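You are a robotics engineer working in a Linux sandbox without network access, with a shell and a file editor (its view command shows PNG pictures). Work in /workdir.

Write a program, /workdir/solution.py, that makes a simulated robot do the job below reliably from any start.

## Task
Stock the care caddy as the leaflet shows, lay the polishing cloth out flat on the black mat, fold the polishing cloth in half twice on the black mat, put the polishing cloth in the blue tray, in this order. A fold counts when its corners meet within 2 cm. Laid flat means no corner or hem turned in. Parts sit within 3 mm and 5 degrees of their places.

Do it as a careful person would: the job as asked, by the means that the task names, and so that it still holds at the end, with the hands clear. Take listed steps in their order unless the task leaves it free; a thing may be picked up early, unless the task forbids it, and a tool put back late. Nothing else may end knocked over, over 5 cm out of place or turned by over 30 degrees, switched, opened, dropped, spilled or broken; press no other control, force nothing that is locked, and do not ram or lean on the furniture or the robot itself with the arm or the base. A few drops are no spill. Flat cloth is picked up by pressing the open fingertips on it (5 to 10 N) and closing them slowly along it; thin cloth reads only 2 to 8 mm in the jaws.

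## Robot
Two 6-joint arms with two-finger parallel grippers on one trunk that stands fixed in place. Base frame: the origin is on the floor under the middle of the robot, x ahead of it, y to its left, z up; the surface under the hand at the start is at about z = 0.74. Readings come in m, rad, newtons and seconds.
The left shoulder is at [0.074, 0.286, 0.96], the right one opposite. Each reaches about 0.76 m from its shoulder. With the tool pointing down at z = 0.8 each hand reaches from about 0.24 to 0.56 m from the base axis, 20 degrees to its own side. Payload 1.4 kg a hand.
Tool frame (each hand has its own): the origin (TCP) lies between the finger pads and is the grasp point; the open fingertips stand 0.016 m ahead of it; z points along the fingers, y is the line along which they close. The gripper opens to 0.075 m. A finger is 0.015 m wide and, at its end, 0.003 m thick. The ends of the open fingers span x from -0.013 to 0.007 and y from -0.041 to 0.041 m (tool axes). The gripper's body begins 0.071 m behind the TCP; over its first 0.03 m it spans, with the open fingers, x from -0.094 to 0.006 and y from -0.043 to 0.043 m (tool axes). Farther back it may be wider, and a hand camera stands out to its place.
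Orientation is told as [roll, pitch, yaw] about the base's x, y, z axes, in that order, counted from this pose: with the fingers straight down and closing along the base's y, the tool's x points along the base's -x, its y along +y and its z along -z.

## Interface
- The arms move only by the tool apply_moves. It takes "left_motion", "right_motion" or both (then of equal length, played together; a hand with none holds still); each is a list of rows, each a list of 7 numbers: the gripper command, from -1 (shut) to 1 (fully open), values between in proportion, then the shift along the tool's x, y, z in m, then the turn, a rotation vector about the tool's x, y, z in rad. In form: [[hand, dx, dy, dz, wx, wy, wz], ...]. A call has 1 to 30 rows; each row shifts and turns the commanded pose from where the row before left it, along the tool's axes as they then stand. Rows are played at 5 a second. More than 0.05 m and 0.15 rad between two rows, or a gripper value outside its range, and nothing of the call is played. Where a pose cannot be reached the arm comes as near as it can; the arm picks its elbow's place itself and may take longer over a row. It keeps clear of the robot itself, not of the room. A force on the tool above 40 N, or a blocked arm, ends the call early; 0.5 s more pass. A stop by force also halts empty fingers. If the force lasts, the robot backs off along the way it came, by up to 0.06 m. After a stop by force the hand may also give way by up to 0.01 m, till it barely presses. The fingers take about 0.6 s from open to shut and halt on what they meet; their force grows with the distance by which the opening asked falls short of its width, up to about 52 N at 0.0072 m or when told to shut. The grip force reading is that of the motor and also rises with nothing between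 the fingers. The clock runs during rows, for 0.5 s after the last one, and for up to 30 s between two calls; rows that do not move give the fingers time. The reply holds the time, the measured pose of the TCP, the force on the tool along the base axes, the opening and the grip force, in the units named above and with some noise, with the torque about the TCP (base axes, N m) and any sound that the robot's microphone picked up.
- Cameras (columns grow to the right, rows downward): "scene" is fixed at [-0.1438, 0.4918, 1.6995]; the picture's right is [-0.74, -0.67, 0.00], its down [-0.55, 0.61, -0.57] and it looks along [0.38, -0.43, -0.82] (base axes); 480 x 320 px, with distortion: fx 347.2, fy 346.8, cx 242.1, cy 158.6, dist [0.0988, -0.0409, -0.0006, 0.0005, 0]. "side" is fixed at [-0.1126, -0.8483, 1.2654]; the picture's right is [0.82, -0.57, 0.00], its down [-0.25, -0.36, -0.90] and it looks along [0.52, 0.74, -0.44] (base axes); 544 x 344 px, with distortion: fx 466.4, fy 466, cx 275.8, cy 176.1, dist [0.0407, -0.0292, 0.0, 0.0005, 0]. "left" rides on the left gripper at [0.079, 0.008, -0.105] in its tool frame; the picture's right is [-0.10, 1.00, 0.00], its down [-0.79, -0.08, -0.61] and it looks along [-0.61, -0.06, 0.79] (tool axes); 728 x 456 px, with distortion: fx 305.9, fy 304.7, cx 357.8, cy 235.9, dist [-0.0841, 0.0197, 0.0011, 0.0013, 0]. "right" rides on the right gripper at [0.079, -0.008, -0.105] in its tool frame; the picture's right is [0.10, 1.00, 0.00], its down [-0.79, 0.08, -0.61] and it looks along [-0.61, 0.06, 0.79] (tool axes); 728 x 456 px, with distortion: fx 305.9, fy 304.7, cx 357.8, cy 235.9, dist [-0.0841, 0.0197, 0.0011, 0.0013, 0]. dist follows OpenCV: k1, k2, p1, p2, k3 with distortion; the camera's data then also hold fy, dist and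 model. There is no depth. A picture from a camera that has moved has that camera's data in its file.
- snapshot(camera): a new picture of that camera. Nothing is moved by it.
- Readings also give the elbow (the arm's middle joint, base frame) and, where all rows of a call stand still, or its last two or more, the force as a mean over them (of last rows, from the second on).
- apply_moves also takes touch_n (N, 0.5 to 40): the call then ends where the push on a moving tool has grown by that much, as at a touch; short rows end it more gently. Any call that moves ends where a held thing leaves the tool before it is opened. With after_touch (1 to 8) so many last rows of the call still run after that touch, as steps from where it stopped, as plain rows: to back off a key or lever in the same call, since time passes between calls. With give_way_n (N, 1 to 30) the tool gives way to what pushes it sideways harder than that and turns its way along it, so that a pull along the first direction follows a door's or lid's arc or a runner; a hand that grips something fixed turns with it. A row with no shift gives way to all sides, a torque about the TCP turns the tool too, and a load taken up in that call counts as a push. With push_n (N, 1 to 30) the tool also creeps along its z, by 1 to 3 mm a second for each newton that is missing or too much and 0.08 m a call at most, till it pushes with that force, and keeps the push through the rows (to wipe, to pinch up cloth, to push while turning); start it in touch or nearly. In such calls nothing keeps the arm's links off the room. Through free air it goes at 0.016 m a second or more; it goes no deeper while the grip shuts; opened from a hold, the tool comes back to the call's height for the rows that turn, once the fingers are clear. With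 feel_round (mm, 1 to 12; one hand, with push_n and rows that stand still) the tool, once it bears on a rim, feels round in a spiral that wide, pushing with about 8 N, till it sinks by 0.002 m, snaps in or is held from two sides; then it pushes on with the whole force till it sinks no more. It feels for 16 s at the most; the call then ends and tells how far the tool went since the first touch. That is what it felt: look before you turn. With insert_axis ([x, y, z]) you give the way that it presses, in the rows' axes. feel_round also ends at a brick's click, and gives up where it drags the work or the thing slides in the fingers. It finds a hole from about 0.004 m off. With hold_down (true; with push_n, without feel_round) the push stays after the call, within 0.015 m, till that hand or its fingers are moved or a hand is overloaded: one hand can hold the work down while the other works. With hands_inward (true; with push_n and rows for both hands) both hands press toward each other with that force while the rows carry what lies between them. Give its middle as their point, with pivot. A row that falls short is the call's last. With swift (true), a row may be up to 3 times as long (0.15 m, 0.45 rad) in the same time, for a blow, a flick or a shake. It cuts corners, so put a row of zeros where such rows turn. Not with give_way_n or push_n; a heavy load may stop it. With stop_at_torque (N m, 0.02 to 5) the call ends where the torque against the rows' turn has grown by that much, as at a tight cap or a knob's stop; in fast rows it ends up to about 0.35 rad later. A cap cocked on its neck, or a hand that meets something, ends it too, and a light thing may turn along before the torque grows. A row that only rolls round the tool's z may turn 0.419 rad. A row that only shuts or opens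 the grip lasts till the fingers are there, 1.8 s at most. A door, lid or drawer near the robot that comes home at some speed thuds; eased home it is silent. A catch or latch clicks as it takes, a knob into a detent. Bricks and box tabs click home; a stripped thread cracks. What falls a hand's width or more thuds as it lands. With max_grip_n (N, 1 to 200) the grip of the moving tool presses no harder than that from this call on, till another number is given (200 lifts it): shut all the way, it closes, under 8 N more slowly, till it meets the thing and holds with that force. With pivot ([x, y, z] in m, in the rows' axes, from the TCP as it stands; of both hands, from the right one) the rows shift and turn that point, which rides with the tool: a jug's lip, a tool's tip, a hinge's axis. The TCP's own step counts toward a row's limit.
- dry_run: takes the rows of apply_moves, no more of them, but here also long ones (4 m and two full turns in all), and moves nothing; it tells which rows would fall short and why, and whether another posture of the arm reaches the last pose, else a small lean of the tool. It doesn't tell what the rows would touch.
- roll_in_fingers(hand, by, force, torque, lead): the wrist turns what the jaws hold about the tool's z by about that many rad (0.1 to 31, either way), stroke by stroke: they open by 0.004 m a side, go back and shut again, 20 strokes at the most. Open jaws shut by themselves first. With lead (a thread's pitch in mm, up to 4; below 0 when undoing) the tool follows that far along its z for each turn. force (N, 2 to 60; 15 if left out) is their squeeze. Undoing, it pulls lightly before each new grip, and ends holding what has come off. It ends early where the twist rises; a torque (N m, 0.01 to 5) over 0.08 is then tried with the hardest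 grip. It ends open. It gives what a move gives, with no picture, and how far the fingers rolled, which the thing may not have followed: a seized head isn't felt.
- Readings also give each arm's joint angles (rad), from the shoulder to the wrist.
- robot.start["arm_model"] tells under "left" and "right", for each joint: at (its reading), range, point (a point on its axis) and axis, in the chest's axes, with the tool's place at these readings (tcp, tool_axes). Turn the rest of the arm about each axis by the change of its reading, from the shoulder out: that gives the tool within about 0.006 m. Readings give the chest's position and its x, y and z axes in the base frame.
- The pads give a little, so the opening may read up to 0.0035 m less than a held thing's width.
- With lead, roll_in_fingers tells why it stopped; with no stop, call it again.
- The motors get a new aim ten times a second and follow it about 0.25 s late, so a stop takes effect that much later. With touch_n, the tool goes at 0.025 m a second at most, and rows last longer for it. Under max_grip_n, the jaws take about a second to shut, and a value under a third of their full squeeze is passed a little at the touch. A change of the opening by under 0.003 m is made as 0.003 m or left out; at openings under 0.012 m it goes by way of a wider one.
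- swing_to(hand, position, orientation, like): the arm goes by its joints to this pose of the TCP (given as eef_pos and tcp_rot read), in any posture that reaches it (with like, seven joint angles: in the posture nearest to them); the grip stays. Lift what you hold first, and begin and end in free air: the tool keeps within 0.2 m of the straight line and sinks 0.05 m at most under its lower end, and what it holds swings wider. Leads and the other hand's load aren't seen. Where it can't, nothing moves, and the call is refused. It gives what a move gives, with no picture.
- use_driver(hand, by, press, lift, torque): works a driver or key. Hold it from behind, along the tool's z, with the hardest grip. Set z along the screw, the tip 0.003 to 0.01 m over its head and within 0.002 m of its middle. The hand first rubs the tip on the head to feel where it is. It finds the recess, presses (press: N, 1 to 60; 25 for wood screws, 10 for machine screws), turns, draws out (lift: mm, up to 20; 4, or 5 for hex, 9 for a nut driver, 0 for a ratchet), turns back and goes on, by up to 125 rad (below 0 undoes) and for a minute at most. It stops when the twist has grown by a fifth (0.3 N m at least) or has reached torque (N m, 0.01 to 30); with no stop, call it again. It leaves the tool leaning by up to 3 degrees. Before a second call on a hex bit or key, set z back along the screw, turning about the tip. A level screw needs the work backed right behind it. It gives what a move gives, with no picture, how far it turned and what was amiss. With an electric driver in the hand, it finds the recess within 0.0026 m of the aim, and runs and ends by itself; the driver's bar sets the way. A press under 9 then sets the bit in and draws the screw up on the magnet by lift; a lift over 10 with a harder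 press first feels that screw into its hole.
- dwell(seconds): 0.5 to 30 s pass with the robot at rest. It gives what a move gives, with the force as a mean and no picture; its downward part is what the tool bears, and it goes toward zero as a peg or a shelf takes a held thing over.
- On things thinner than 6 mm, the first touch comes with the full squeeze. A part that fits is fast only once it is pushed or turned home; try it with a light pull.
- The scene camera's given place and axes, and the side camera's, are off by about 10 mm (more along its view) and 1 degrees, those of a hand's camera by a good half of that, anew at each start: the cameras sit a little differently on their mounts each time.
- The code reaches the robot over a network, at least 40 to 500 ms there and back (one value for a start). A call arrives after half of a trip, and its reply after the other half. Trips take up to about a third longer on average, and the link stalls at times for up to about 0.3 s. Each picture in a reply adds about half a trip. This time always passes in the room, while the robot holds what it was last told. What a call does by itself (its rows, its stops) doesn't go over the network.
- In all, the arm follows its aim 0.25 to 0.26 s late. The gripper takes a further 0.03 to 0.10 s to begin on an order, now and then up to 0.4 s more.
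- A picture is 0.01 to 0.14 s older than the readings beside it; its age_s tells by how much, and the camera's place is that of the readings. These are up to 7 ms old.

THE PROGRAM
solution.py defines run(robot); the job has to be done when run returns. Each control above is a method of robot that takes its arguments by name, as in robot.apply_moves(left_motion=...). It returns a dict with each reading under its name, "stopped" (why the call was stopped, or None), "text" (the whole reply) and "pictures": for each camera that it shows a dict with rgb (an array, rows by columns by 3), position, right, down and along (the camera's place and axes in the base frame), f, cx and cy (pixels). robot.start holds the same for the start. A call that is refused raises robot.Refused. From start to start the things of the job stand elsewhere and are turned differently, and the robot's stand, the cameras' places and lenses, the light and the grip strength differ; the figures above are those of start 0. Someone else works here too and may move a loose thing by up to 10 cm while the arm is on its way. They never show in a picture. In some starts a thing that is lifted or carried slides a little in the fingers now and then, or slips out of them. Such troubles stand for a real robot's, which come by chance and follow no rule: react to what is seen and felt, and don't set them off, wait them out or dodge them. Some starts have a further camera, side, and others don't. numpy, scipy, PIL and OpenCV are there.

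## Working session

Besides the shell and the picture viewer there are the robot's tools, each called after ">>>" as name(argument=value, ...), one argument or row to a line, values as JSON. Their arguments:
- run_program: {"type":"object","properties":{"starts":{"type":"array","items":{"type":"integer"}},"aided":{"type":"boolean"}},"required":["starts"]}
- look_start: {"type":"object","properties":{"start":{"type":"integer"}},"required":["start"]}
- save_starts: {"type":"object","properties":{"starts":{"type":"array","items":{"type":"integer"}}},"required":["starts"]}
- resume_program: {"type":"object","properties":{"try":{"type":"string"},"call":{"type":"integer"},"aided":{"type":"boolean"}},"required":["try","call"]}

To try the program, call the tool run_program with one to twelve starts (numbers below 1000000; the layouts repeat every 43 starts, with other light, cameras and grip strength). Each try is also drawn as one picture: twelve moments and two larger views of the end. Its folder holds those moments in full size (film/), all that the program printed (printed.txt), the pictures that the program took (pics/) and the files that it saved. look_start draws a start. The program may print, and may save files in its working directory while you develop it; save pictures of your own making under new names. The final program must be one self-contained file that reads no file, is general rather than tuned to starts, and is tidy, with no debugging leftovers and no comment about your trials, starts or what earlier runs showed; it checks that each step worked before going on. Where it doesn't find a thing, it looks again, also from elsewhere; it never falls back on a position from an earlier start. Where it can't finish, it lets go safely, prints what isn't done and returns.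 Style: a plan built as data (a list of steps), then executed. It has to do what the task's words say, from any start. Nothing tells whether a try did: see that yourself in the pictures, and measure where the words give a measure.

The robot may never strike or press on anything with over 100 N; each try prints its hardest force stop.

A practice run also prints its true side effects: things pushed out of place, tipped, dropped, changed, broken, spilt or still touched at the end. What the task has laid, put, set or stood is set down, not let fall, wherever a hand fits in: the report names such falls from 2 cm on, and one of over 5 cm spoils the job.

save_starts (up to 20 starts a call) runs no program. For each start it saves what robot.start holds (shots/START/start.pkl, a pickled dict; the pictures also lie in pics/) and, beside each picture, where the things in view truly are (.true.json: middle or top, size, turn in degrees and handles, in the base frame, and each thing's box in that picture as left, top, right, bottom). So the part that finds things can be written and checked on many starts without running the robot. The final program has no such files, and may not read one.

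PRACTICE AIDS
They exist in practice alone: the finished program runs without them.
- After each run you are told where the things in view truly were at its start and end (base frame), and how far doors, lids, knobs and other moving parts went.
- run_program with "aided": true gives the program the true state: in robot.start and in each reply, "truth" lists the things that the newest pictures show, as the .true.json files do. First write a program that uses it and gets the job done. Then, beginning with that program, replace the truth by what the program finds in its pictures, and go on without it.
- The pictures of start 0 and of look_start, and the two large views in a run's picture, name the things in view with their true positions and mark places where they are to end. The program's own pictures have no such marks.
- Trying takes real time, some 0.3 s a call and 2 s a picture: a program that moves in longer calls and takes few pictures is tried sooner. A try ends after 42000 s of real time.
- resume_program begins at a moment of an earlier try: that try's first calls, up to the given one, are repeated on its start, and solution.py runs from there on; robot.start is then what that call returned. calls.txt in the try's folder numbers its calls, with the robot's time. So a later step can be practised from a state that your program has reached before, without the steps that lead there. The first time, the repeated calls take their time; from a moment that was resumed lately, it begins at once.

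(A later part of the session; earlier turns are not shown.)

```bash
cd /workdir; for s in 17 5 28 30 33 83; do d=runs/054_start$s; echo "== $s downs=$(grep -c ' down ' $d/log.txt)"; grep -E "RESULT|note|TROUBLE|NOT FOUND|PUT BACK|Error|File|RIGHT| down " $d/log.txt | grep -v dry_run | cut -c1-130 | head -32; done
```

```text
== 17 downs=8
[36 t49.7 r92]   down [  1.095   0.149 -12.846]
[39 t53.1 r99]   RESULT floor oil bottle True True [1. 0.] [0.752, 0.852] 0
[60 t76.5 r146]   down [4.422 1.001 0.32 ]
[68 t83.8 r165]   down [ 5.457 -0.071  0.137]
[78 t92.7 r185]   down [6.566 0.574 0.054]
[86 t100.1 r203]   down [  0.789   0.047 -13.316]
[89 t103.5 r209]   RESULT beeswax jar True True [ 2. -1.] [0.752, 0.792] 0
[112 t128.7 r258]   down [ -1.39   -0.169 -12.873]
[115 t133.6 r269]   RESULT felt buffer True True [ 0. -0.] [0.752, 0.8] 0
[138 t158.3 r315]   down [ 9.415 -4.669 -9.961]
[142 t163.0 r326]   RESULT light stain pot True True [2. 1.] [0.752, 0.799] 0
[165 t187.7 r373]   down [  2.171  -0.527 -15.23 ]
[168 t191.0 r379]   RESULT dark stain pot True True [1. 0.] [0.752, 0.799] 0
== 5 downs=5
[31 t55.0 r97]   down [  0.967  -1.546 -13.579]
[34 t59.5 r107]   RESULT floor oil bottle True True [ 1. -1.] [0.752, 0.852] 0
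[58 t94.8 r167]   down [  1.052  -0.645 -13.057]
[61 t100.0 r176]   RESULT beeswax jar True True [ 2. -2.] [0.752, 0.792] 0
[73 t120.0 r203]    note apply_moves {} {'stopped': 'stopped in row 8 (right hand): the held thing left the tool; the commanded po
[76 t123.6 r209]   RESULT felt buffer False False [ -77. -184.] [0.74, 0.788] 0
[98 t156.1 r269]   down [ -1.505   0.024 -12.923]
[101 t162.3 r281]   RESULT felt buffer True True [ 1. -0.] [0.752, 0.8] 0
[123 t195.5 r339]   down [  1.269  -0.314 -13.603]
[126 t202.1 r352]   RESULT light stain pot True True [ 1. -1.] [0.752, 0.799] 0
[153 t241.3 r428]   down [  1.04   -0.31  -14.582]
[156 t248.6 r442]   RESULT dark stain pot True True [ 1. -1.] [0.752, 0.799] 0
== 28 downs=14
[29 t42.8 r72]    note apply_moves {} {'stopped': 'stopped in row 11 (right hand): the held thing left the tool; the commanded pos
[32 t45.6 r77]   RESULT floor oil bottle False False [105.   2.] [0.733, 0.785] 90
[61 t104.3 r215] RIGHTED True
[88 t159.3 r315] RIGHTED True
[114 t193.5 r383]   down [  0.144   0.425 -13.992]
[117 t200.0 r395]   RESULT floor oil bottle True True [ 1. -0.] [0.752, 0.852] 0
[154 t252.7 r493]   down [-2.377  3.043 -1.721]
[162 t260.2 r512]   down [ -1.436   1.627 -11.379]
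[166 t264.9 r522]   RESULT beeswax jar True True [ 1. -2.] [0.752, 0.792] 0
[168 t267.2 r524]    note apply_moves {} {'right hand out of reach, approached as far as the arm can': 'row 2 (row 2: joint 4 at i
[169 t268.0 r525]    note apply_moves {} {'right hand out of reach, approached as far as the arm can': 'row 1 (row 1: joint 4 at i
[171 t271.6 r529] TROUBLE a hand could not get to where it was sent
[184 t286.6 r548] TROUBLE a hand could not get to where it was sent
[211 t315.5 r595]   down [-3.718  0.129  1.678]
[216 t320.3 r607]   down [-3.631  0.031  2.204]
[221 t325.2 r618]   down [-3.899  0.08   1.958]
[226 t329.9 r630]   down [-3.34   0.154  2.14 ]
[231 t334.6 r641]   down [-2.737  0.029  1.508]
[238 t340.9 r656]   down [-3.448 -0.474  1.769]
[243 t345.7 r668]   down [-3.861  0.371  1.066]
[244 t347.2 r670] PUT BACK
[249 t354.4 r684]   RESULT dark stain pot False False [ 43. -76.] [0.74, 0.787] 0
[275 t384.8 r737]   down [-3.764 -0.751  2.041]
[281 t390.4 r751]   down [-2.986 -0.327  1.835]
[287 t395.9 r766]   down [-3.053 -0.313  1.907]
[294 t402.2 r782]   down [-2.98  -0.741  1.044]
[296 t405.0 r788]    note apply_moves {} {'stopped': 'stopped in row 3 (right hand): the held thing left the tool; the commanded p
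[300 t410.4 r801]   RESULT dark stain pot False False [-7.  7.] [0.752, 0.804] 74
[310 t424.9 r844] TROUBLE there is no clear way to carry the dark stain pot
== 30 downs=6
[34 t58.9 r105]   down [  2.549  -0.581 -14.702]
[37 t65.8 r118]   RESULT floor oil bottle True True [ 0. -1.] [0.752, 0.852] 0
[59 t99.1 r176]   down [3.898 0.767 0.568]
[67 t109.4 r197]   down [  1.43    0.662 -12.664]
[70 t114.0 r206]   RESULT beeswax jar True True [ 2. -0.] [0.752, 0.792] 0
[92 t147.6 r276]   down [ -2.272   0.128 -13.414]
[95 t155.4 r291]   RESULT felt buffer True True [-1. -0.] [0.752, 0.8] 0
[117 t188.6 r352]   down [ -0.49    0.764 -13.209]
[120 t195.4 r366]   RESULT light stain pot True True [-1.  1.] [0.752, 0.799] 0
[143 t229.6 r436]   down [ -0.901  -1.537 -12.447]
[146 t234.3 r446]   RESULT dark stain pot True True [-1.  1.] [0.752, 0.799] 0
== 33 downs=27
[33 t42.3 r82]   down [ 5.231  0.475 -1.285]
[43 t53.4 r111]   down [ 5.517 -0.464 -1.27 ]
[51 t60.6 r146]   down [  0.747  -0.722 -13.956]
[54 t67.2 r159]   RESULT floor oil bottle True True [ 1. -0.] [0.752, 0.852] 0
[77 t92.9 r204]   down [  0.776  -0.296 -13.132]
[80 t96.2 r211]   RESULT beeswax jar True True [ 1. -1.] [0.752, 0.792] 0
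[127 t150.2 r309]   down [ 2.515 -2.036  4.609]
[136 t158.1 r327]   down [ 2.272 -2.758  4.731]
[143 t164.4 r342]   down [ 0.934 -2.124  4.091]
[150 t170.9 r360]   down [ 2.212 -1.754  4.752]
[156 t176.5 r374]   down [ 1.525 -2.521  4.142]
[162 t182.0 r388]   down [ 0.848 -1.764  4.856]
[167 t186.6 r401]   down [ 2.88  -3.494 -2.587]
[168 t188.2 r405] PUT BACK
[173 t199.6 r431]   RESULT felt buffer False False [-190. -196.] [0.74, 0.788] 0
[197 t228.4 r490]   down [ 2.193 -1.544  4.153]
[202 t233.0 r504]   down [ 1.659 -1.658  4.537]
[208 t238.5 r519]   down [ 2.455 -2.235  4.823]
[213 t243.2 r534]   down [ 1.541 -2.35   4.318]
[218 t248.5 r549]   down [ 1.821 -1.871  4.881]
[223 t253.2 r561]   down [ 1.668 -1.644  4.921]
[229 t258.7 r576]   down [ 1.796 -1.643  4.511]
[230 t260.2 r579] PUT BACK
[235 t271.6 r600]   RESULT felt buffer False False [-189. -196.] [0.74, 0.788] 0
[240 t278.2 r609]    note apply_moves {} {'right hand out of reach, approached as far as the arm can': "row 13 (row 13: the arm wo
[244 t281.7 r614]    note apply_moves {} {'right hand out of reach, approached as far as the arm can': "row 1 (row 1: the arm woul
[245 t282.5 r615]    note apply_moves {} {'right hand out of reach, approached as far as the arm can': "row 1 (row 1: the arm woul
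[246 t283.3 r616]    note apply_moves {} {'right hand out of reach, approached as far as the arm can': "row 1 (row 1: the arm woul
[252 t292.2 r628]    note apply_moves {} {'right hand out of reach, approached as far as the arm can': "row 13 (row 13: the arm wo
[256 t295.6 r633]    note apply_moves {} {'right hand out of reach, approached as far as the arm can': "row 1 (row 1: the arm woul
[257 t296.4 r634]    note apply_moves {} {'right hand out of reach, approached as far as the arm can': "row 1 (row 1: the arm woul
[258 t297.2 r635]    note apply_moves {} {'right hand out of reach, approached as far as the arm can': "row 1 (row 1: the arm woul
== 83 downs=9
[36 t43.0 r79]   down [  5.137   0.453 -15.329]
[39 t48.8 r90]   RESULT floor oil bottle True True [ 1. -1.] [0.752, 0.852] 0
[61 t71.7 r131]   down [  0.449   0.162 -13.475]
[64 t75.4 r139]   RESULT beeswax jar True True [ 1. -1.] [0.752, 0.792] 0
[87 t101.6 r186]   down [ 1.825 -1.07   1.491]
[93 t106.8 r199]   down [ 2.22  -1.752  2.483]
[98 t111.3 r211]   down [ 3.702 -2.041  2.806]
[110 t121.7 r237]   down [ 0.374 -2.351 -3.377]
[117 t128.3 r256]   down [ -0.303  -2.387 -11.928]
[121 t132.5 r267]   RESULT felt buffer True False [ 0. 12.] [0.805, 0.853] 0
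[201 t327.1 r656] TROUBLE there is no clear way to carry the felt buffer
[228 t364.1 r717]   down [ -0.012   0.07  -14.335]
[231 t369.9 r730]   RESULT light stain pot True True [-1. -0.] [0.752, 0.799] 0
[253 t394.4 r779]   down [  4.553  -3.924 -18.169]
[256 t399.4 r790]   RESULT dark stain pot True True [ 1. -0.] [0.752, 0.799] 0
```

```bash
cd /workdir && wc -l src/*.py dev/*.py dev/*.sh && cat dev/mk.sh && cat src/j_stocking.py
```

```text
   165 src/a_base.py
   190 src/b_motion.py
   202 src/c_view.py
   213 src/d_landmarks.py
   106 src/e_calibration.py
    87 src/e_room.py
   235 src/f_cell.py
    85 src/g_cloth_sight.py
   254 src/h_cloth_hands.py
   152 src/i_part_sight.py
   403 src/j_stocking.py
    40 dev/fake.py
    37 dev/hooks.py
    58 dev/lib.py
    16 dev/reach.py
     8 dev/seq.py
    12 dev/sheet.py
    10 dev/summ.py
    10 dev/summ2.py
    12 dev/sv.py
    11 dev/t.py
    64 dev/t_cal.py
    26 dev/t_cal2.py
     7 dev/t_data.py
    23 dev/t_dry.py
    16 dev/t_fix.py
    31 dev/t_holes.py
    20 dev/t_mount.py
    21 dev/t_part.py
    40 dev/t_plan.py
    29 dev/t_probe.py
    28 dev/t_probe2.py
    12 dev/t_probe3.py
    17 dev/t_probe4.py
    28 dev/t_seat.py
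    64 dev/t_shape.py
    16 dev/t_sur.py
    21 dev/t_tumble.py
    27 dev/x_calib.py
    30 dev/x_cloth1.py
   101 dev/x_cloth2.py
   135 dev/x_cloth3.py
    93 dev/x_cloth4.py
    72 dev/x_cloth5.py
    36 dev/x_common.py
    23 dev/x_dry.py
   109 dev/x_f.py
    42 dev/x_fold1.py
    72 dev/x_fold2.py
    52 dev/x_fold3.py
    24 dev/x_fric.py
    26 dev/x_g.py
    29 dev/x_iron.py
    21 dev/x_lib.py
    58 dev/x_probe.py
    23 dev/x_stock.py
    20 dev/x_t.py
    11 dev/xs.py
     2 dev/cs.sh
     2 dev/lg.sh
     2 dev/mk.sh
  3779 total
#!/bin/bash
cd /workdir; cat src/*.py "$@" > solution.py; python3 -m py_compile solution.py && wc -l solution.py; date


class Carry:
    """A way to move a part: the hand's poses at both ends and between, the part's width there and the opening for it."""

    def __init__(self, cost, grip, end, width, opening):
        self.cost, self.grip, self.end, self.width, self.opening = cost, grip, end, width, opening
        self.stations = None


class Stocking:
    """Finding the parts and standing each in its hole, with the right hand."""

    SIDE = "right"
    STANCES = [(0.17, 0.24, 0.0), (0.13, 0.24, -0.7), (0.13, 0.24, 0.7), (0.03, 0.22, 0.0), (0.24, 0.3, -0.3)]
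    DIP = 0.003  # how far a slanted part's near edge lies below the middle of its foot
    # The way of a part's foot into its hole, as (outward, upward, slant) from the middle of the rim.
    ENTRY = (0.005, 0.009, 1)
    DIVES = [[(0.004, 0.004, 1), (-0.004, -0.005, 1)], [(-0.001, -0.009, 0)], [(0.0, -HOLE_DEPTH - 0.003, 0)]]

    def __init__(self, cell):
        self.cell, self.hand, self.things = cell, cell.hands[self.SIDE], cell.room.things
        self.loose, self.poses = list(PARTS), {}
        self.way = self.held = None

    def note(self, part, pose):
        self.poses[part] = pose
        self.things[part.name] = part.post(pose)

    def forget(self, part):
        self.poses.pop(part, None)
        self.things.pop(part.name, None)

    def note_caddy(self, caddy):
        self.cell.caddy = caddy
        self.things["caddy"] = Block(*caddy.box())
        for part in set(PARTS) - set(self.loose):
            self.note(part, self.seat_of(part))

    def seat_of(self, part):
        return standing(self.cell.caddy.hole(part.name) - HOLE_DEPTH * UP)

    def stands(self, part):
        pose = self.poses[part]
        return pose[2, 2] > 0.99 and pose[2, 3] < MAT_Z + 0.003 and self.things["caddy"].distance(pose[:3, 3]) > 0.005

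    def masked(self, view):
        """Pixels that the parts cover."""
        return np.any([view.hidden] + [view.covered_by(part.post(pose).corners(), 3) for part, pose in self.poses.items()], axis=0)

    def spot(self, view):
        """Notes where the picture shows loose parts standing on the table, and returns those."""
        found = []
        for part in self.loose:
            for foot in part.candidates(view, self.cell.mat.place + [-0.02, -0.28, 0], (0.28, 0.42), 18):
                pose = standing(at_height(foot, self.cell.ground(foot)))
                if self.things["caddy"].distance(foot + 0.01 * UP) > 0.005 and part.oddness(view, pose[None])[0] < 11:
                    seen, share = part.match(view, pose, (4, 3), [0.01, 0.01, 0.003] + [0.001] * 3)
                    found.append((min(share, 0.75) - part.oddness(view, seen[None])[0] / 14, part, at_height(seen[:3, 3], pose[2, 3])))
        taken = {}
        for score, part, foot in sorted(found, key=lambda f: -f[0]):
            if score > 0.25 and part not in taken and all(apart(foot, at) > 0.028 for at in taken.values()):
                taken[part] = foot
                self.note(part, standing(foot))
        return set(taken)

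    def spot_tumbled(self, part, views, centre, half, least):
        """Notes how the pictures show a part lying; true if they do."""
        found = []
        for view in views:
            own = view.hidden
            view.hidden = np.any([own] + [view.covered_by(thing.corners()) for name, thing in self.things.items()
                                          if name == "leaflet" or name in HOLES and name != part.name], axis=0)
            found.append(part.tumbled(view, centre, half))
            view.hidden = own
        score, pose = max(found, key=lambda f: f[0])
        say('  tumbled', part.name, [round(f[0], 2) for f in found], pose is not None and (apply(pose, part.height / 2 * UP), pose[:3, 2]), TR(part.name))
        if score > least:
            self.note(part, frame(rot(math.acos(pose[2, 2]) * unit(np.cross(UP, pose[:3, 2]))) @ rot(heading(pose[:3, 2]) * UP), pose[:3, 3]))
        return score > least

    def search(self, part):
        """Looks for the loose parts, from one place after another till it has seen them all; true if it saw this one."""
        cell, seen, views = self.cell, set(), []
        for stance in self.STANCES:
            view = cell.look_at(self.SIDE, cell.caddy.place, *stance)
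            if not seen:
                score, caddy = locate(view, Caddy, cell.caddy.place, 0.13, 30, self.masked(view))
                if score > 0.3 and apart(caddy.place, cell.caddy.place) > 0.012:
                    cell.caddy = caddy
                if not self.poses:
                    cell.learn([view], [cell.mat, cell.caddy])
                self.note_caddy(cell.caddy)
            seen |= self.spot(view)
            views.append(view)
            if len(seen) == len(self.loose):
                return True
        for beside in (0.2, -0.2, None):
            seen |= {other for other in self.loose
                     if other not in seen and self.spot_tumbled(other, views, cell.caddy.place - [0.06, 0, 0], 0.36, 0.52)}
            if part in seen or beside is None:
                return part in seen
            views = [cell.look_at(self.SIDE, cell.caddy.place + [0, beside, 0], back, 0.22, 3 * beside) for back in (0.15, 0.0)]
            seen |= self.spot(views[0]) | self.spot(views[1])

    @staticmethod
    def holding(part, pose, yaw, lean):
        """The hand's pose when it holds the part at this pose."""
        return pose @ frame(tool_axes(yaw, lean), part.grip_height * UP)

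    def slant(self, part, outward):
        """The turn that leans a part's top toward the robot."""
        return math.asin(self.DIP / part.radius) * np.cross(outward, UP)

    def tightness(self, part, poses, lean, width, skip=()):
        """Yaws at which the hand can come down on a part that stands at these poses, with a cost for each."""
        foot = poses[0][:3, 3]
        radial = self.cell.radial(self.SIDE, foot)
        yaws = radial + np.radians(np.arange(-105, 106, 15))
        grips = np.array([raised(self.holding(part, pose, yaws, lean), rise) for pose in poses for rise in (0.0, 0.025, 0.06)])
        room = self.cell.room_at(self.SIDE, grips, width, (part.name, *skip)).min(axis=0)
        eyes = (grips[2] @ self.cell.arms[self.SIDE].mount())[:, :3, 3]
        blind = eyes[:, 0] + (foot[0] - part.radius - eyes[:, 0]) * (eyes[:, 2] - TRUNK_Z) / (eyes[:, 2] - foot[2]) < TRUNK_X + 0.008
        return [(120 * max(0.016 - r, 0) + 0.15 * abs(yaw - radial) + 2 * b, yaw) for r, yaw, b in zip(room, yaws, blind) if r > 0.001]

    def ways_to_hole(self, part):
        """All ways to carry a standing part into its hole."""
        pose, seat, opening = self.poses[part], self.seat_of(part), min(OPEN_WIDTH, part.grip_width + 0.024)
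        entry = seat @ frame(rot(self.slant(part, level(self.cell.radial(self.SIDE, seat[:3, 3])))), HOLE_DEPTH * UP)
        ways = []
        for lean in np.radians([0, 8, 16, 24, 32, -8, -16, -24]):
            placings = [(cost, yaw, self.holding(part, seat, yaw, lean))
                        for cost, yaw in self.tightness(part, [seat, entry], lean, part.grip_width + 0.012, ["caddy"])]
            for picking, first in self.tightness(part, [pose], lean, opening):
                grip = self.holding(part, pose, first, lean)
                ways += [Carry(picking + 1.5 * placing + abs(lean - 0.15) + 0.1 * abs(last - first), grip, end, part.grip_width, opening)
                         for placing, last, end in placings]
        return ways

    def tumbled_grips(self, part):
        """The likeliest grips on a tumbled part, across it or end to end, as (cost, pose in its axes, width, opening)."""
        cell, side, pose = self.cell, self.SIDE, self.poses[part]
        yaws, leans, backs = map(np.ravel, np.meshgrid(np.radians(np.arange(0, 360, 30)), np.radians(np.arange(-180, 180, 6)), (0.002, 0.008)))
        hands = frame(tool_axes(yaws, leans), np.zeros(3)) @ standing(-np.outer(backs, UP))
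        kinds = [(0.5 * np.abs(leans), standing((part.grip_height - 0.004) * UP), part.grip_width),
                 (2 + 99 * np.abs(np.sin(yaws)), frame(rot([math.pi / 2, 0, 0]), part.height / 2 * UP), part.height)]
        kinds += [(2 + 0.5 * np.abs(leans), standing((low + high) / 2 * UP), 2 * radius)
                  for low, high, radius in part.walls if 2 * radius < part.grip_width - 0.01]
        found = []
        for cost, centre, width in kinds:
            for spare in [spare for spare in (0.021, 0.008) if width + spare <= OPEN_WIDTH + 1e-6]:
                poses = pose @ centre @ hands
                middles, radii = cell.balls(side, poses, width + spare)
                room = np.min([cell.room_at(side, raised(poses, rise), width + spare, [part.name]) for rise in (0.0, 0.025, 0.06)], axis=0)
                free = (np.min(middles[..., 2] - radii, axis=1) > cell.ground(pose[:3, 3]) + 0.001) & (poses[:, 2, 2] < -0.6)
                costs = cost + 100 * np.maximum(0.014 - room, 0) + 20 * backs + 2 * np.abs(poses[:, 2, 1]) - 90 * spare
                found += [(costs[i], centre @ hands[i], width, width + spare) for i in np.flatnonzero(free & (room > -0.002) & (costs < 9))]
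        return sorted(found, key=lambda f: f[0])[:40]

    def ways_to_mat(self, part):
        """Ways to stand a tumbled part on the mat, or else to lay it there the way it is best taken."""
        cell, side, pose, ways = self.cell, self.SIDE, self.poses[part], []
        for picking, grip, width, opening in self.tumbled_grips(part):
            for spot in cell.mat.place + [[0.04, -0.11, 0], [-0.04, -0.11, 0], [-0.11, -0.11, 0]]:
                inward = cell.radial(side, spot) + math.pi
                turns = [(4 * abs(tilt), rot(yaw * UP) @ rot(tilt * grip[:3, 1])) for yaw in np.radians(np.arange(0, 360, 15))
                         for tilt in (0.0, 0.1, -0.1, 0.2, -0.2) if abs(grip[2, 1]) < 0.5]
                turns += [(4 + 0.2 * abs(aside) + 20 * abs(spot[0] - 0.39), rot((inward + aside - heading(pose[:3, 2])) * UP) @ pose[:3, :3])
                          for aside in (0.0, 0.8, -0.8, 1.6, -1.6)]
                axes = np.array([turn for _, turn in turns])
                lowest = (part.corners() @ axes[:, 2].T).min(axis=0)
                ends = frame(axes, at_height(spot, MAT_Z - 0.002) - np.outer(lowest, UP)) @ grip
                room = np.min([cell.room_at(side, raised(ends, rise), opening, [part.name]) for rise in (0.0, 0.06)], axis=0)
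                ways += [Carry(picking + cost + 60 * max(0.014 - r, 0) + 0.2 * gap(pose @ grip, end)[1] + 5 * max(0.3 - spot[0], 0),
                               pose @ grip, end, width, opening) for (cost, _), r, end in zip(turns, room, ends) if r > 0.003]
        return ways

    def route(self, part, way):
        """Poses that carry the part from above its grip to above its end, as low as the way is clear; or None."""
        points = apply(inverse(way.grip) @ self.poses[part], part.corners())
        aside = np.cross(UP, unit((way.end - way.grip)[:3, 3] * [1, 1, 0]))
        for height, detour in sorted(((h, d) for h in (0.782, 0.812, 0.835, 0.865) for d in (0, 0.05, -0.05, 0.1, -0.1)),
                                     key=lambda choice: choice[0] + 0.2 * abs(choice[1])):
            stations = [raised(pose, max(0.0, height - apply(pose, points)[:, 2].min()))
                        for pose in (way.grip, shifted(blend(way.grip, way.end, 0.5), detour * aside), way.end)]
            fine = np.vstack([blend(a, b, np.linspace(0, 1, 10)) for a, b in zip(stations, stations[1:])])
            room = self.cell.room_at(self.SIDE, fine, way.width, [part.name])
            clear = self.cell.room.distance(apply(fine, points), [part.name]).min(axis=1)
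            if all(space.min() > max(0.0, min(0.012, space[0] - 0.001, space[-1] - 0.001)) for space in (room, clear)):
                return stations
        return None

    def choose(self, part, spent):
        """The cheapest way to carry the part that the robot can go, or None; grips like those already spent cost more."""
        ways, refused = self.ways_to_hole(part) if self.stands(part) else self.ways_to_mat(part), []
        for way in sorted(ways, key=lambda way: way.cost + sum(gap(way.grip, pose)[1] < 0.2 for pose in spent))[:300]:
            way.stations = not any(np.array_equal(way.grip, pose) for pose in refused) and self.route(part, way)
            if way.stations and not self.cell.can({self.SIDE: [raised(way.grip, 0.06), shifted(way.grip, [-0.004, 0, -0.002])]}, way.opening):
                refused.append(way.grip)
            elif way.stations and self.cell.can({self.SIDE: way.stations + [way.end]}, way.width):
                return way
        return None

    def plan(self, part, spent):
        for slack in (0.0, 0.012, 0.025):
            self.cell.room.slack = slack
            way = self.choose(part, spent)
            self.cell.room.slack = 0.0
            if way:
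                return way
        raise Trouble(f"there is no clear way to carry the {part.name}")

    def holds(self):
        return abs(self.hand.width - self.way.width + 0.001) < 0.007 and self.hand.grip < -0.9

    def grip(self):
        """Comes down on a part from just above and takes hold of it."""
        cell, side = self.cell, self.SIDE
        cell.move({side: raised(self.way.grip, 0.035)}, speed=0.1)
        cell.rig.trim([side], 0.002)
        if cell.move({side: self.way.grip}, speed=0.08, rest=1):
            return False
        cell.rig.trim([side])
        cell.set_grips({side: grip_for(self.way.width + 0.004)}, 2)
        cell.set_grips({side: -1.0}, 2)
        return self.holds()

    def fetch(self, part, spent):
        """Plans a way for the part and takes hold of it; false if it is no longer where it was."""
        cell, side = self.cell, self.SIDE
        for _ in range(4):
            known, stood = dict(self.poses), self.stands(part)
            way = self.way = self.plan(part, spent)
            cell.travel({side: raised(way.grip, 0.06)}, {side: way.opening}, rest=1)
            view = cell.look(side)
            if part not in self.spot(view) and (stood or not self.spot_tumbled(part, [view], way.grip[:3, 3], 0.05, 0.35)):
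                break
            gripped = apply(inverse(known[part]), way.grip[:3, 3]) * UP
            moves = {other: apply(pose, gripped) - apply(known.get(other, np.eye(4)), gripped) for other, pose in self.poses.items()}
            if np.linalg.norm(list(moves.values()), axis=1).max() < 0.015 and known[part][:3, 2] @ self.poses[part][:3, 2] > 0.97:
                way.grip, way.stations[0] = shifted(way.grip, moves[part]), shifted(way.stations[0], moves[part])
                if not self.grip():
                    self.let_go(way.opening)
                    break
                self.held = inverse(cell.pose(side)) @ self.poses[part]
                self.held[1, 3] -= apply(self.held, gripped)[1]
                self.forget(part)
                return True
        spent.append(way.grip)
        return False

    def see_held(self, part, view):
        """Puts right how the part lies in the hand."""
        eye, found = view.mount[:3, 3], []
        for starts in (guesses((0, 0.008, 0.001), (2, 0.006, 0.002)), guesses((0, 0.006, 0.0015), (2, 0.004, 0.002), (4, 0.35, 0.05)),
                       guesses((0, 0.018, 0.002), (2, 0.018, 0.002), (4, 0.2, 0.1))):
            seen = match_outline(view, part, lambda six: inverse(view.mount) @ nudge(six) @ self.held, (5, 3, 2),
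                                 [0.01, 0.003, 0.01, 0.05, 0.3, 0.001], starts=starts)
            found += [(seen[2], shifted(nudge(seen[0]) @ self.held, part.BLUR * eye))] if seen else []
            if seen and seen[2] > 0.62:
                break
        share, held = max(found, key=lambda f: f[0], default=(0.0, None))
        say('  held', round(share, 2), len(found), held is not None and np.degrees(held[:2, 2]))
        if share > 0.4:
            self.held = held

    def see_caddy(self, view, hidden):
        """How the hand truly stands to the caddy, as a shift in its own axes; None if the caddy is not there."""
        caddy = self.cell.caddy
        seen = sight(view, caddy, caddy.place, (6, 4, 3), [0.008] * 3 + [0.01] * 3, hidden, guesses((0, 0.016, 0.002), (1, 0.016, 0.002)))
        return nudge(seen[0]) if seen and seen[2] > 0.6 else None

    def measure(self, part):
        """That shift, from a new picture of the held part over the caddy; None if either is gone."""
        view = self.cell.look(self.SIDE)
        self.see_held(part, view)
        fix = self.see_caddy(view, self.masked(view) | view.covered_by(apply(view.tool @ self.held, part.corners()), 4))
        return fix if self.holds() else None

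    def outward(self):
        """The level direction in which the arm's three pitch joints move the hand."""
        return level(self.hand.arm.solve(self.cell.pose(self.SIDE))[0] * self.hand.arm.axes[0, 2])

    def foot_off(self, part, fix):
        """How far the held part's foot is outward of, beside and above the middle of its hole's rim."""
        off, outward = (self.cell.pose(self.SIDE) @ fix @ self.held)[:3, 3] - self.cell.caddy.hole(part.name), self.outward()
        return np.array([off @ outward, off @ np.cross(UP, outward), off[2]])

    def setting(self, foot, turn=(0, 0, 0), fix=np.eye(4)):
        """The hand's pose in which the held part has its foot at this point, and stands upright but for that turn."""
        axes = (self.cell.pose(self.SIDE) @ fix @ self.held)[:3, :3]
        upright = rot(math.acos(min(axes[2, 2], 1)) * unit(np.cross(axes[:, 2], UP))) @ axes
        return frame(rot(turn) @ upright, foot) @ inverse(self.held) @ inverse(fix)

    def entering(self, part, fix, out, up, slant):
        foot = self.cell.caddy.hole(part.name) + out * self.outward() + up * UP
        return self.setting(foot, slant * self.slant(part, self.outward()), fix)

    def line_up(self, part, fix):
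        """Swings the arm about its first joint till the part is neither left nor right of its hole."""
        lever = apart(self.cell.caddy.hole(part.name), self.hand.arm.base) * self.hand.arm.axes[0, 2]
        for _ in range(5):
            aside = self.foot_off(part, fix)[1]
            say('    aside', self.foot_off(part, fix) * 1000)
            if abs(aside) < 0.0006:
                return
            self.cell.bend(self.SIDE, [[-0.8 * aside / lever, 0, 0, 0, 0, 0]])

    def dive(self, part, fix):
        """Slides the part in aslant, near edge first, and stands it up on its way down; false if the rim stops it."""
        arm = self.hand.arm
        for stations in self.DIVES:
            readings = np.array([self.cell.arms[self.SIDE].reading_for(self.entering(part, fix, *station)) for station in stations])
            self.cell.bend(self.SIDE, (arm.solve(readings) - arm.solve(self.hand.pose)) * [0, 1, 1, 1, 0, 0], speed=0.03)
            say('    at', stations[-1], self.foot_off(part, fix) * 1000, self.hand.force)
            if self.foot_off(part, fix)[2] > max(stations[-1][1], -HOLE_DEPTH) + 0.0045 or not self.holds():
                return False
        return True

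    def seat(self, part):
        """Lowers the held part into its hole; true once a picture shows it on the hole's floor."""
        cell, side, first = self.cell, self.SIDE, self.held
        fix = self.measure(part)
        for _ in range(7):
            if fix is None or first[:3, 2] @ self.held[:3, 2] < math.cos(0.3):
                return False
            cell.move({side: self.entering(part, fix, *self.ENTRY)}, speed=0.05, rest=1)
            fix = self.measure(part)
            if fix is None:
                return False
            self.line_up(part, fix)
            self.dive(part, fix)
            tag('seated'); fix = self.measure(part); tag('seat')
            say('  down', fix is not None and self.foot_off(part, fix) * 1000)
            if fix is not None and self.foot_off(part, fix)[2] < 0.005 - HOLE_DEPTH:
                if self.foot_off(part, fix)[2] > 0.002 - HOLE_DEPTH:
                    cell.shift({side: -0.004 * UP}, speed=0.03)
                return True
            cell.shift({side: 0.015 * UP}, speed=0.05)
        return False

    def let_go(self, width):
        cell, side = self.cell, self.SIDE
        cell.set_grips({side: max(self.hand.grip, grip_for(width))}, 3)
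        pose = cell.pose(side)
        cell.move({side: shifted(pose, -0.06 * unit(pose[:3, 2] - UP))}, speed=0.1, persist=True)

    def put_back(self):
        """Carries the held part back to where it stood."""
        cell, side, spot = self.cell, self.SIDE, self.way.grip[:3, 3]
        cell.move({side: [raised(cell.pose(side), 0.02)] + self.way.stations[::-1]}, speed=0.1, persist=True)
        if self.holds():
            cell.move({side: self.setting(at_height(spot, cell.ground(spot) - 0.003))}, speed=0.06, rest=1)

    def set_down(self, part):
        """Lowers the held part on to the mat."""
        cell, side, end = self.cell, self.SIDE, self.way.end
        self.see_held(part, cell.look(side))
        lowest = apply(end @ self.held, part.corners())[:, 2].min()
        cell.move({side: raised(end, MAT_Z - 0.003 - lowest)}, speed=0.05, rest=1)

    def seated(self, part):
        """Whether a picture shows the part upright in its hole."""
        view, seat = self.cell.look(self.SIDE), self.seat_of(part)
        fix = self.see_caddy(view, self.masked(view) | view.covered_by(part.post(seat).corners(), 3))
        if fix is not None:
            view.pose = view.tool @ fix @ view.mount
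        pose, share = part.match(view, seat, (4, 3), [0.003, 0.003, 0.004, 0.03, 0.03, 0.001],
                                 starts=guesses((0, 0.003, 0.0015), (1, 0.003, 0.0015)))
        off, odd = apply(pose, part.height * UP) - apply(seat, part.height * UP), part.oddness(view, pose[None])[0]
        say('  seated?', off * 1000, np.degrees(pose[:2, 2]), round(share, 2), 'odd', round(odd, 1))
        return share - odd / 25 > 0.25 and np.linalg.norm(off) < 0.006 and pose[2, 2] > math.cos(0.09)

    def stock(self, part):
        cell, side, spent = self.cell, self.SIDE, []
        cell.travel({"left": cell.home("left")})
        for _ in range(10):
            tag('search')
            if not self.search(part):
                say('NOT FOUND', TR(part.name)); break
            tag('fetch'); got = self.fetch(part, spent); way = self.way
            say('  fetch', part.name, got, [np.round([*tips_of(p), math.degrees(heading(-p[:3, 0])), -math.degrees(math.asin(p[2, 0]))], 3) for p in (way.grip, way.end)], self.hand.width, way.opening)
            if not got:
                continue
            tag('seat')
            carried = not cell.move({side: way.stations}, speed=0.1) and self.holds()
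            if cell.ground(way.end[:3, 3]) == MAT_Z:
                if carried:
                    self.set_down(part)
                self.let_go(way.opening); say('RIGHTED', carried)
                continue
            done = carried and self.seat(part)
            if not done and self.holds():
                spent.append(way.grip); say('PUT BACK')
                self.put_back()
            self.let_go(way.width + 0.012 if done else way.opening)
            tag('check' if done else 'lost')
            ok = self.seated(part); t = TR(part.name); say('  RESULT', part.name, done, ok, ((np.array(t['centre']) - TR('care caddy')['centre'])[:2] - HOLES[part.name][:2]) * 1000, t['foot_top_z'], t['tilt'])
            if ok:
                self.loose.remove(part)
                self.note(part, self.seat_of(part))
                return
        raise Trouble(f"the {part.name} could not be put in its hole")
```

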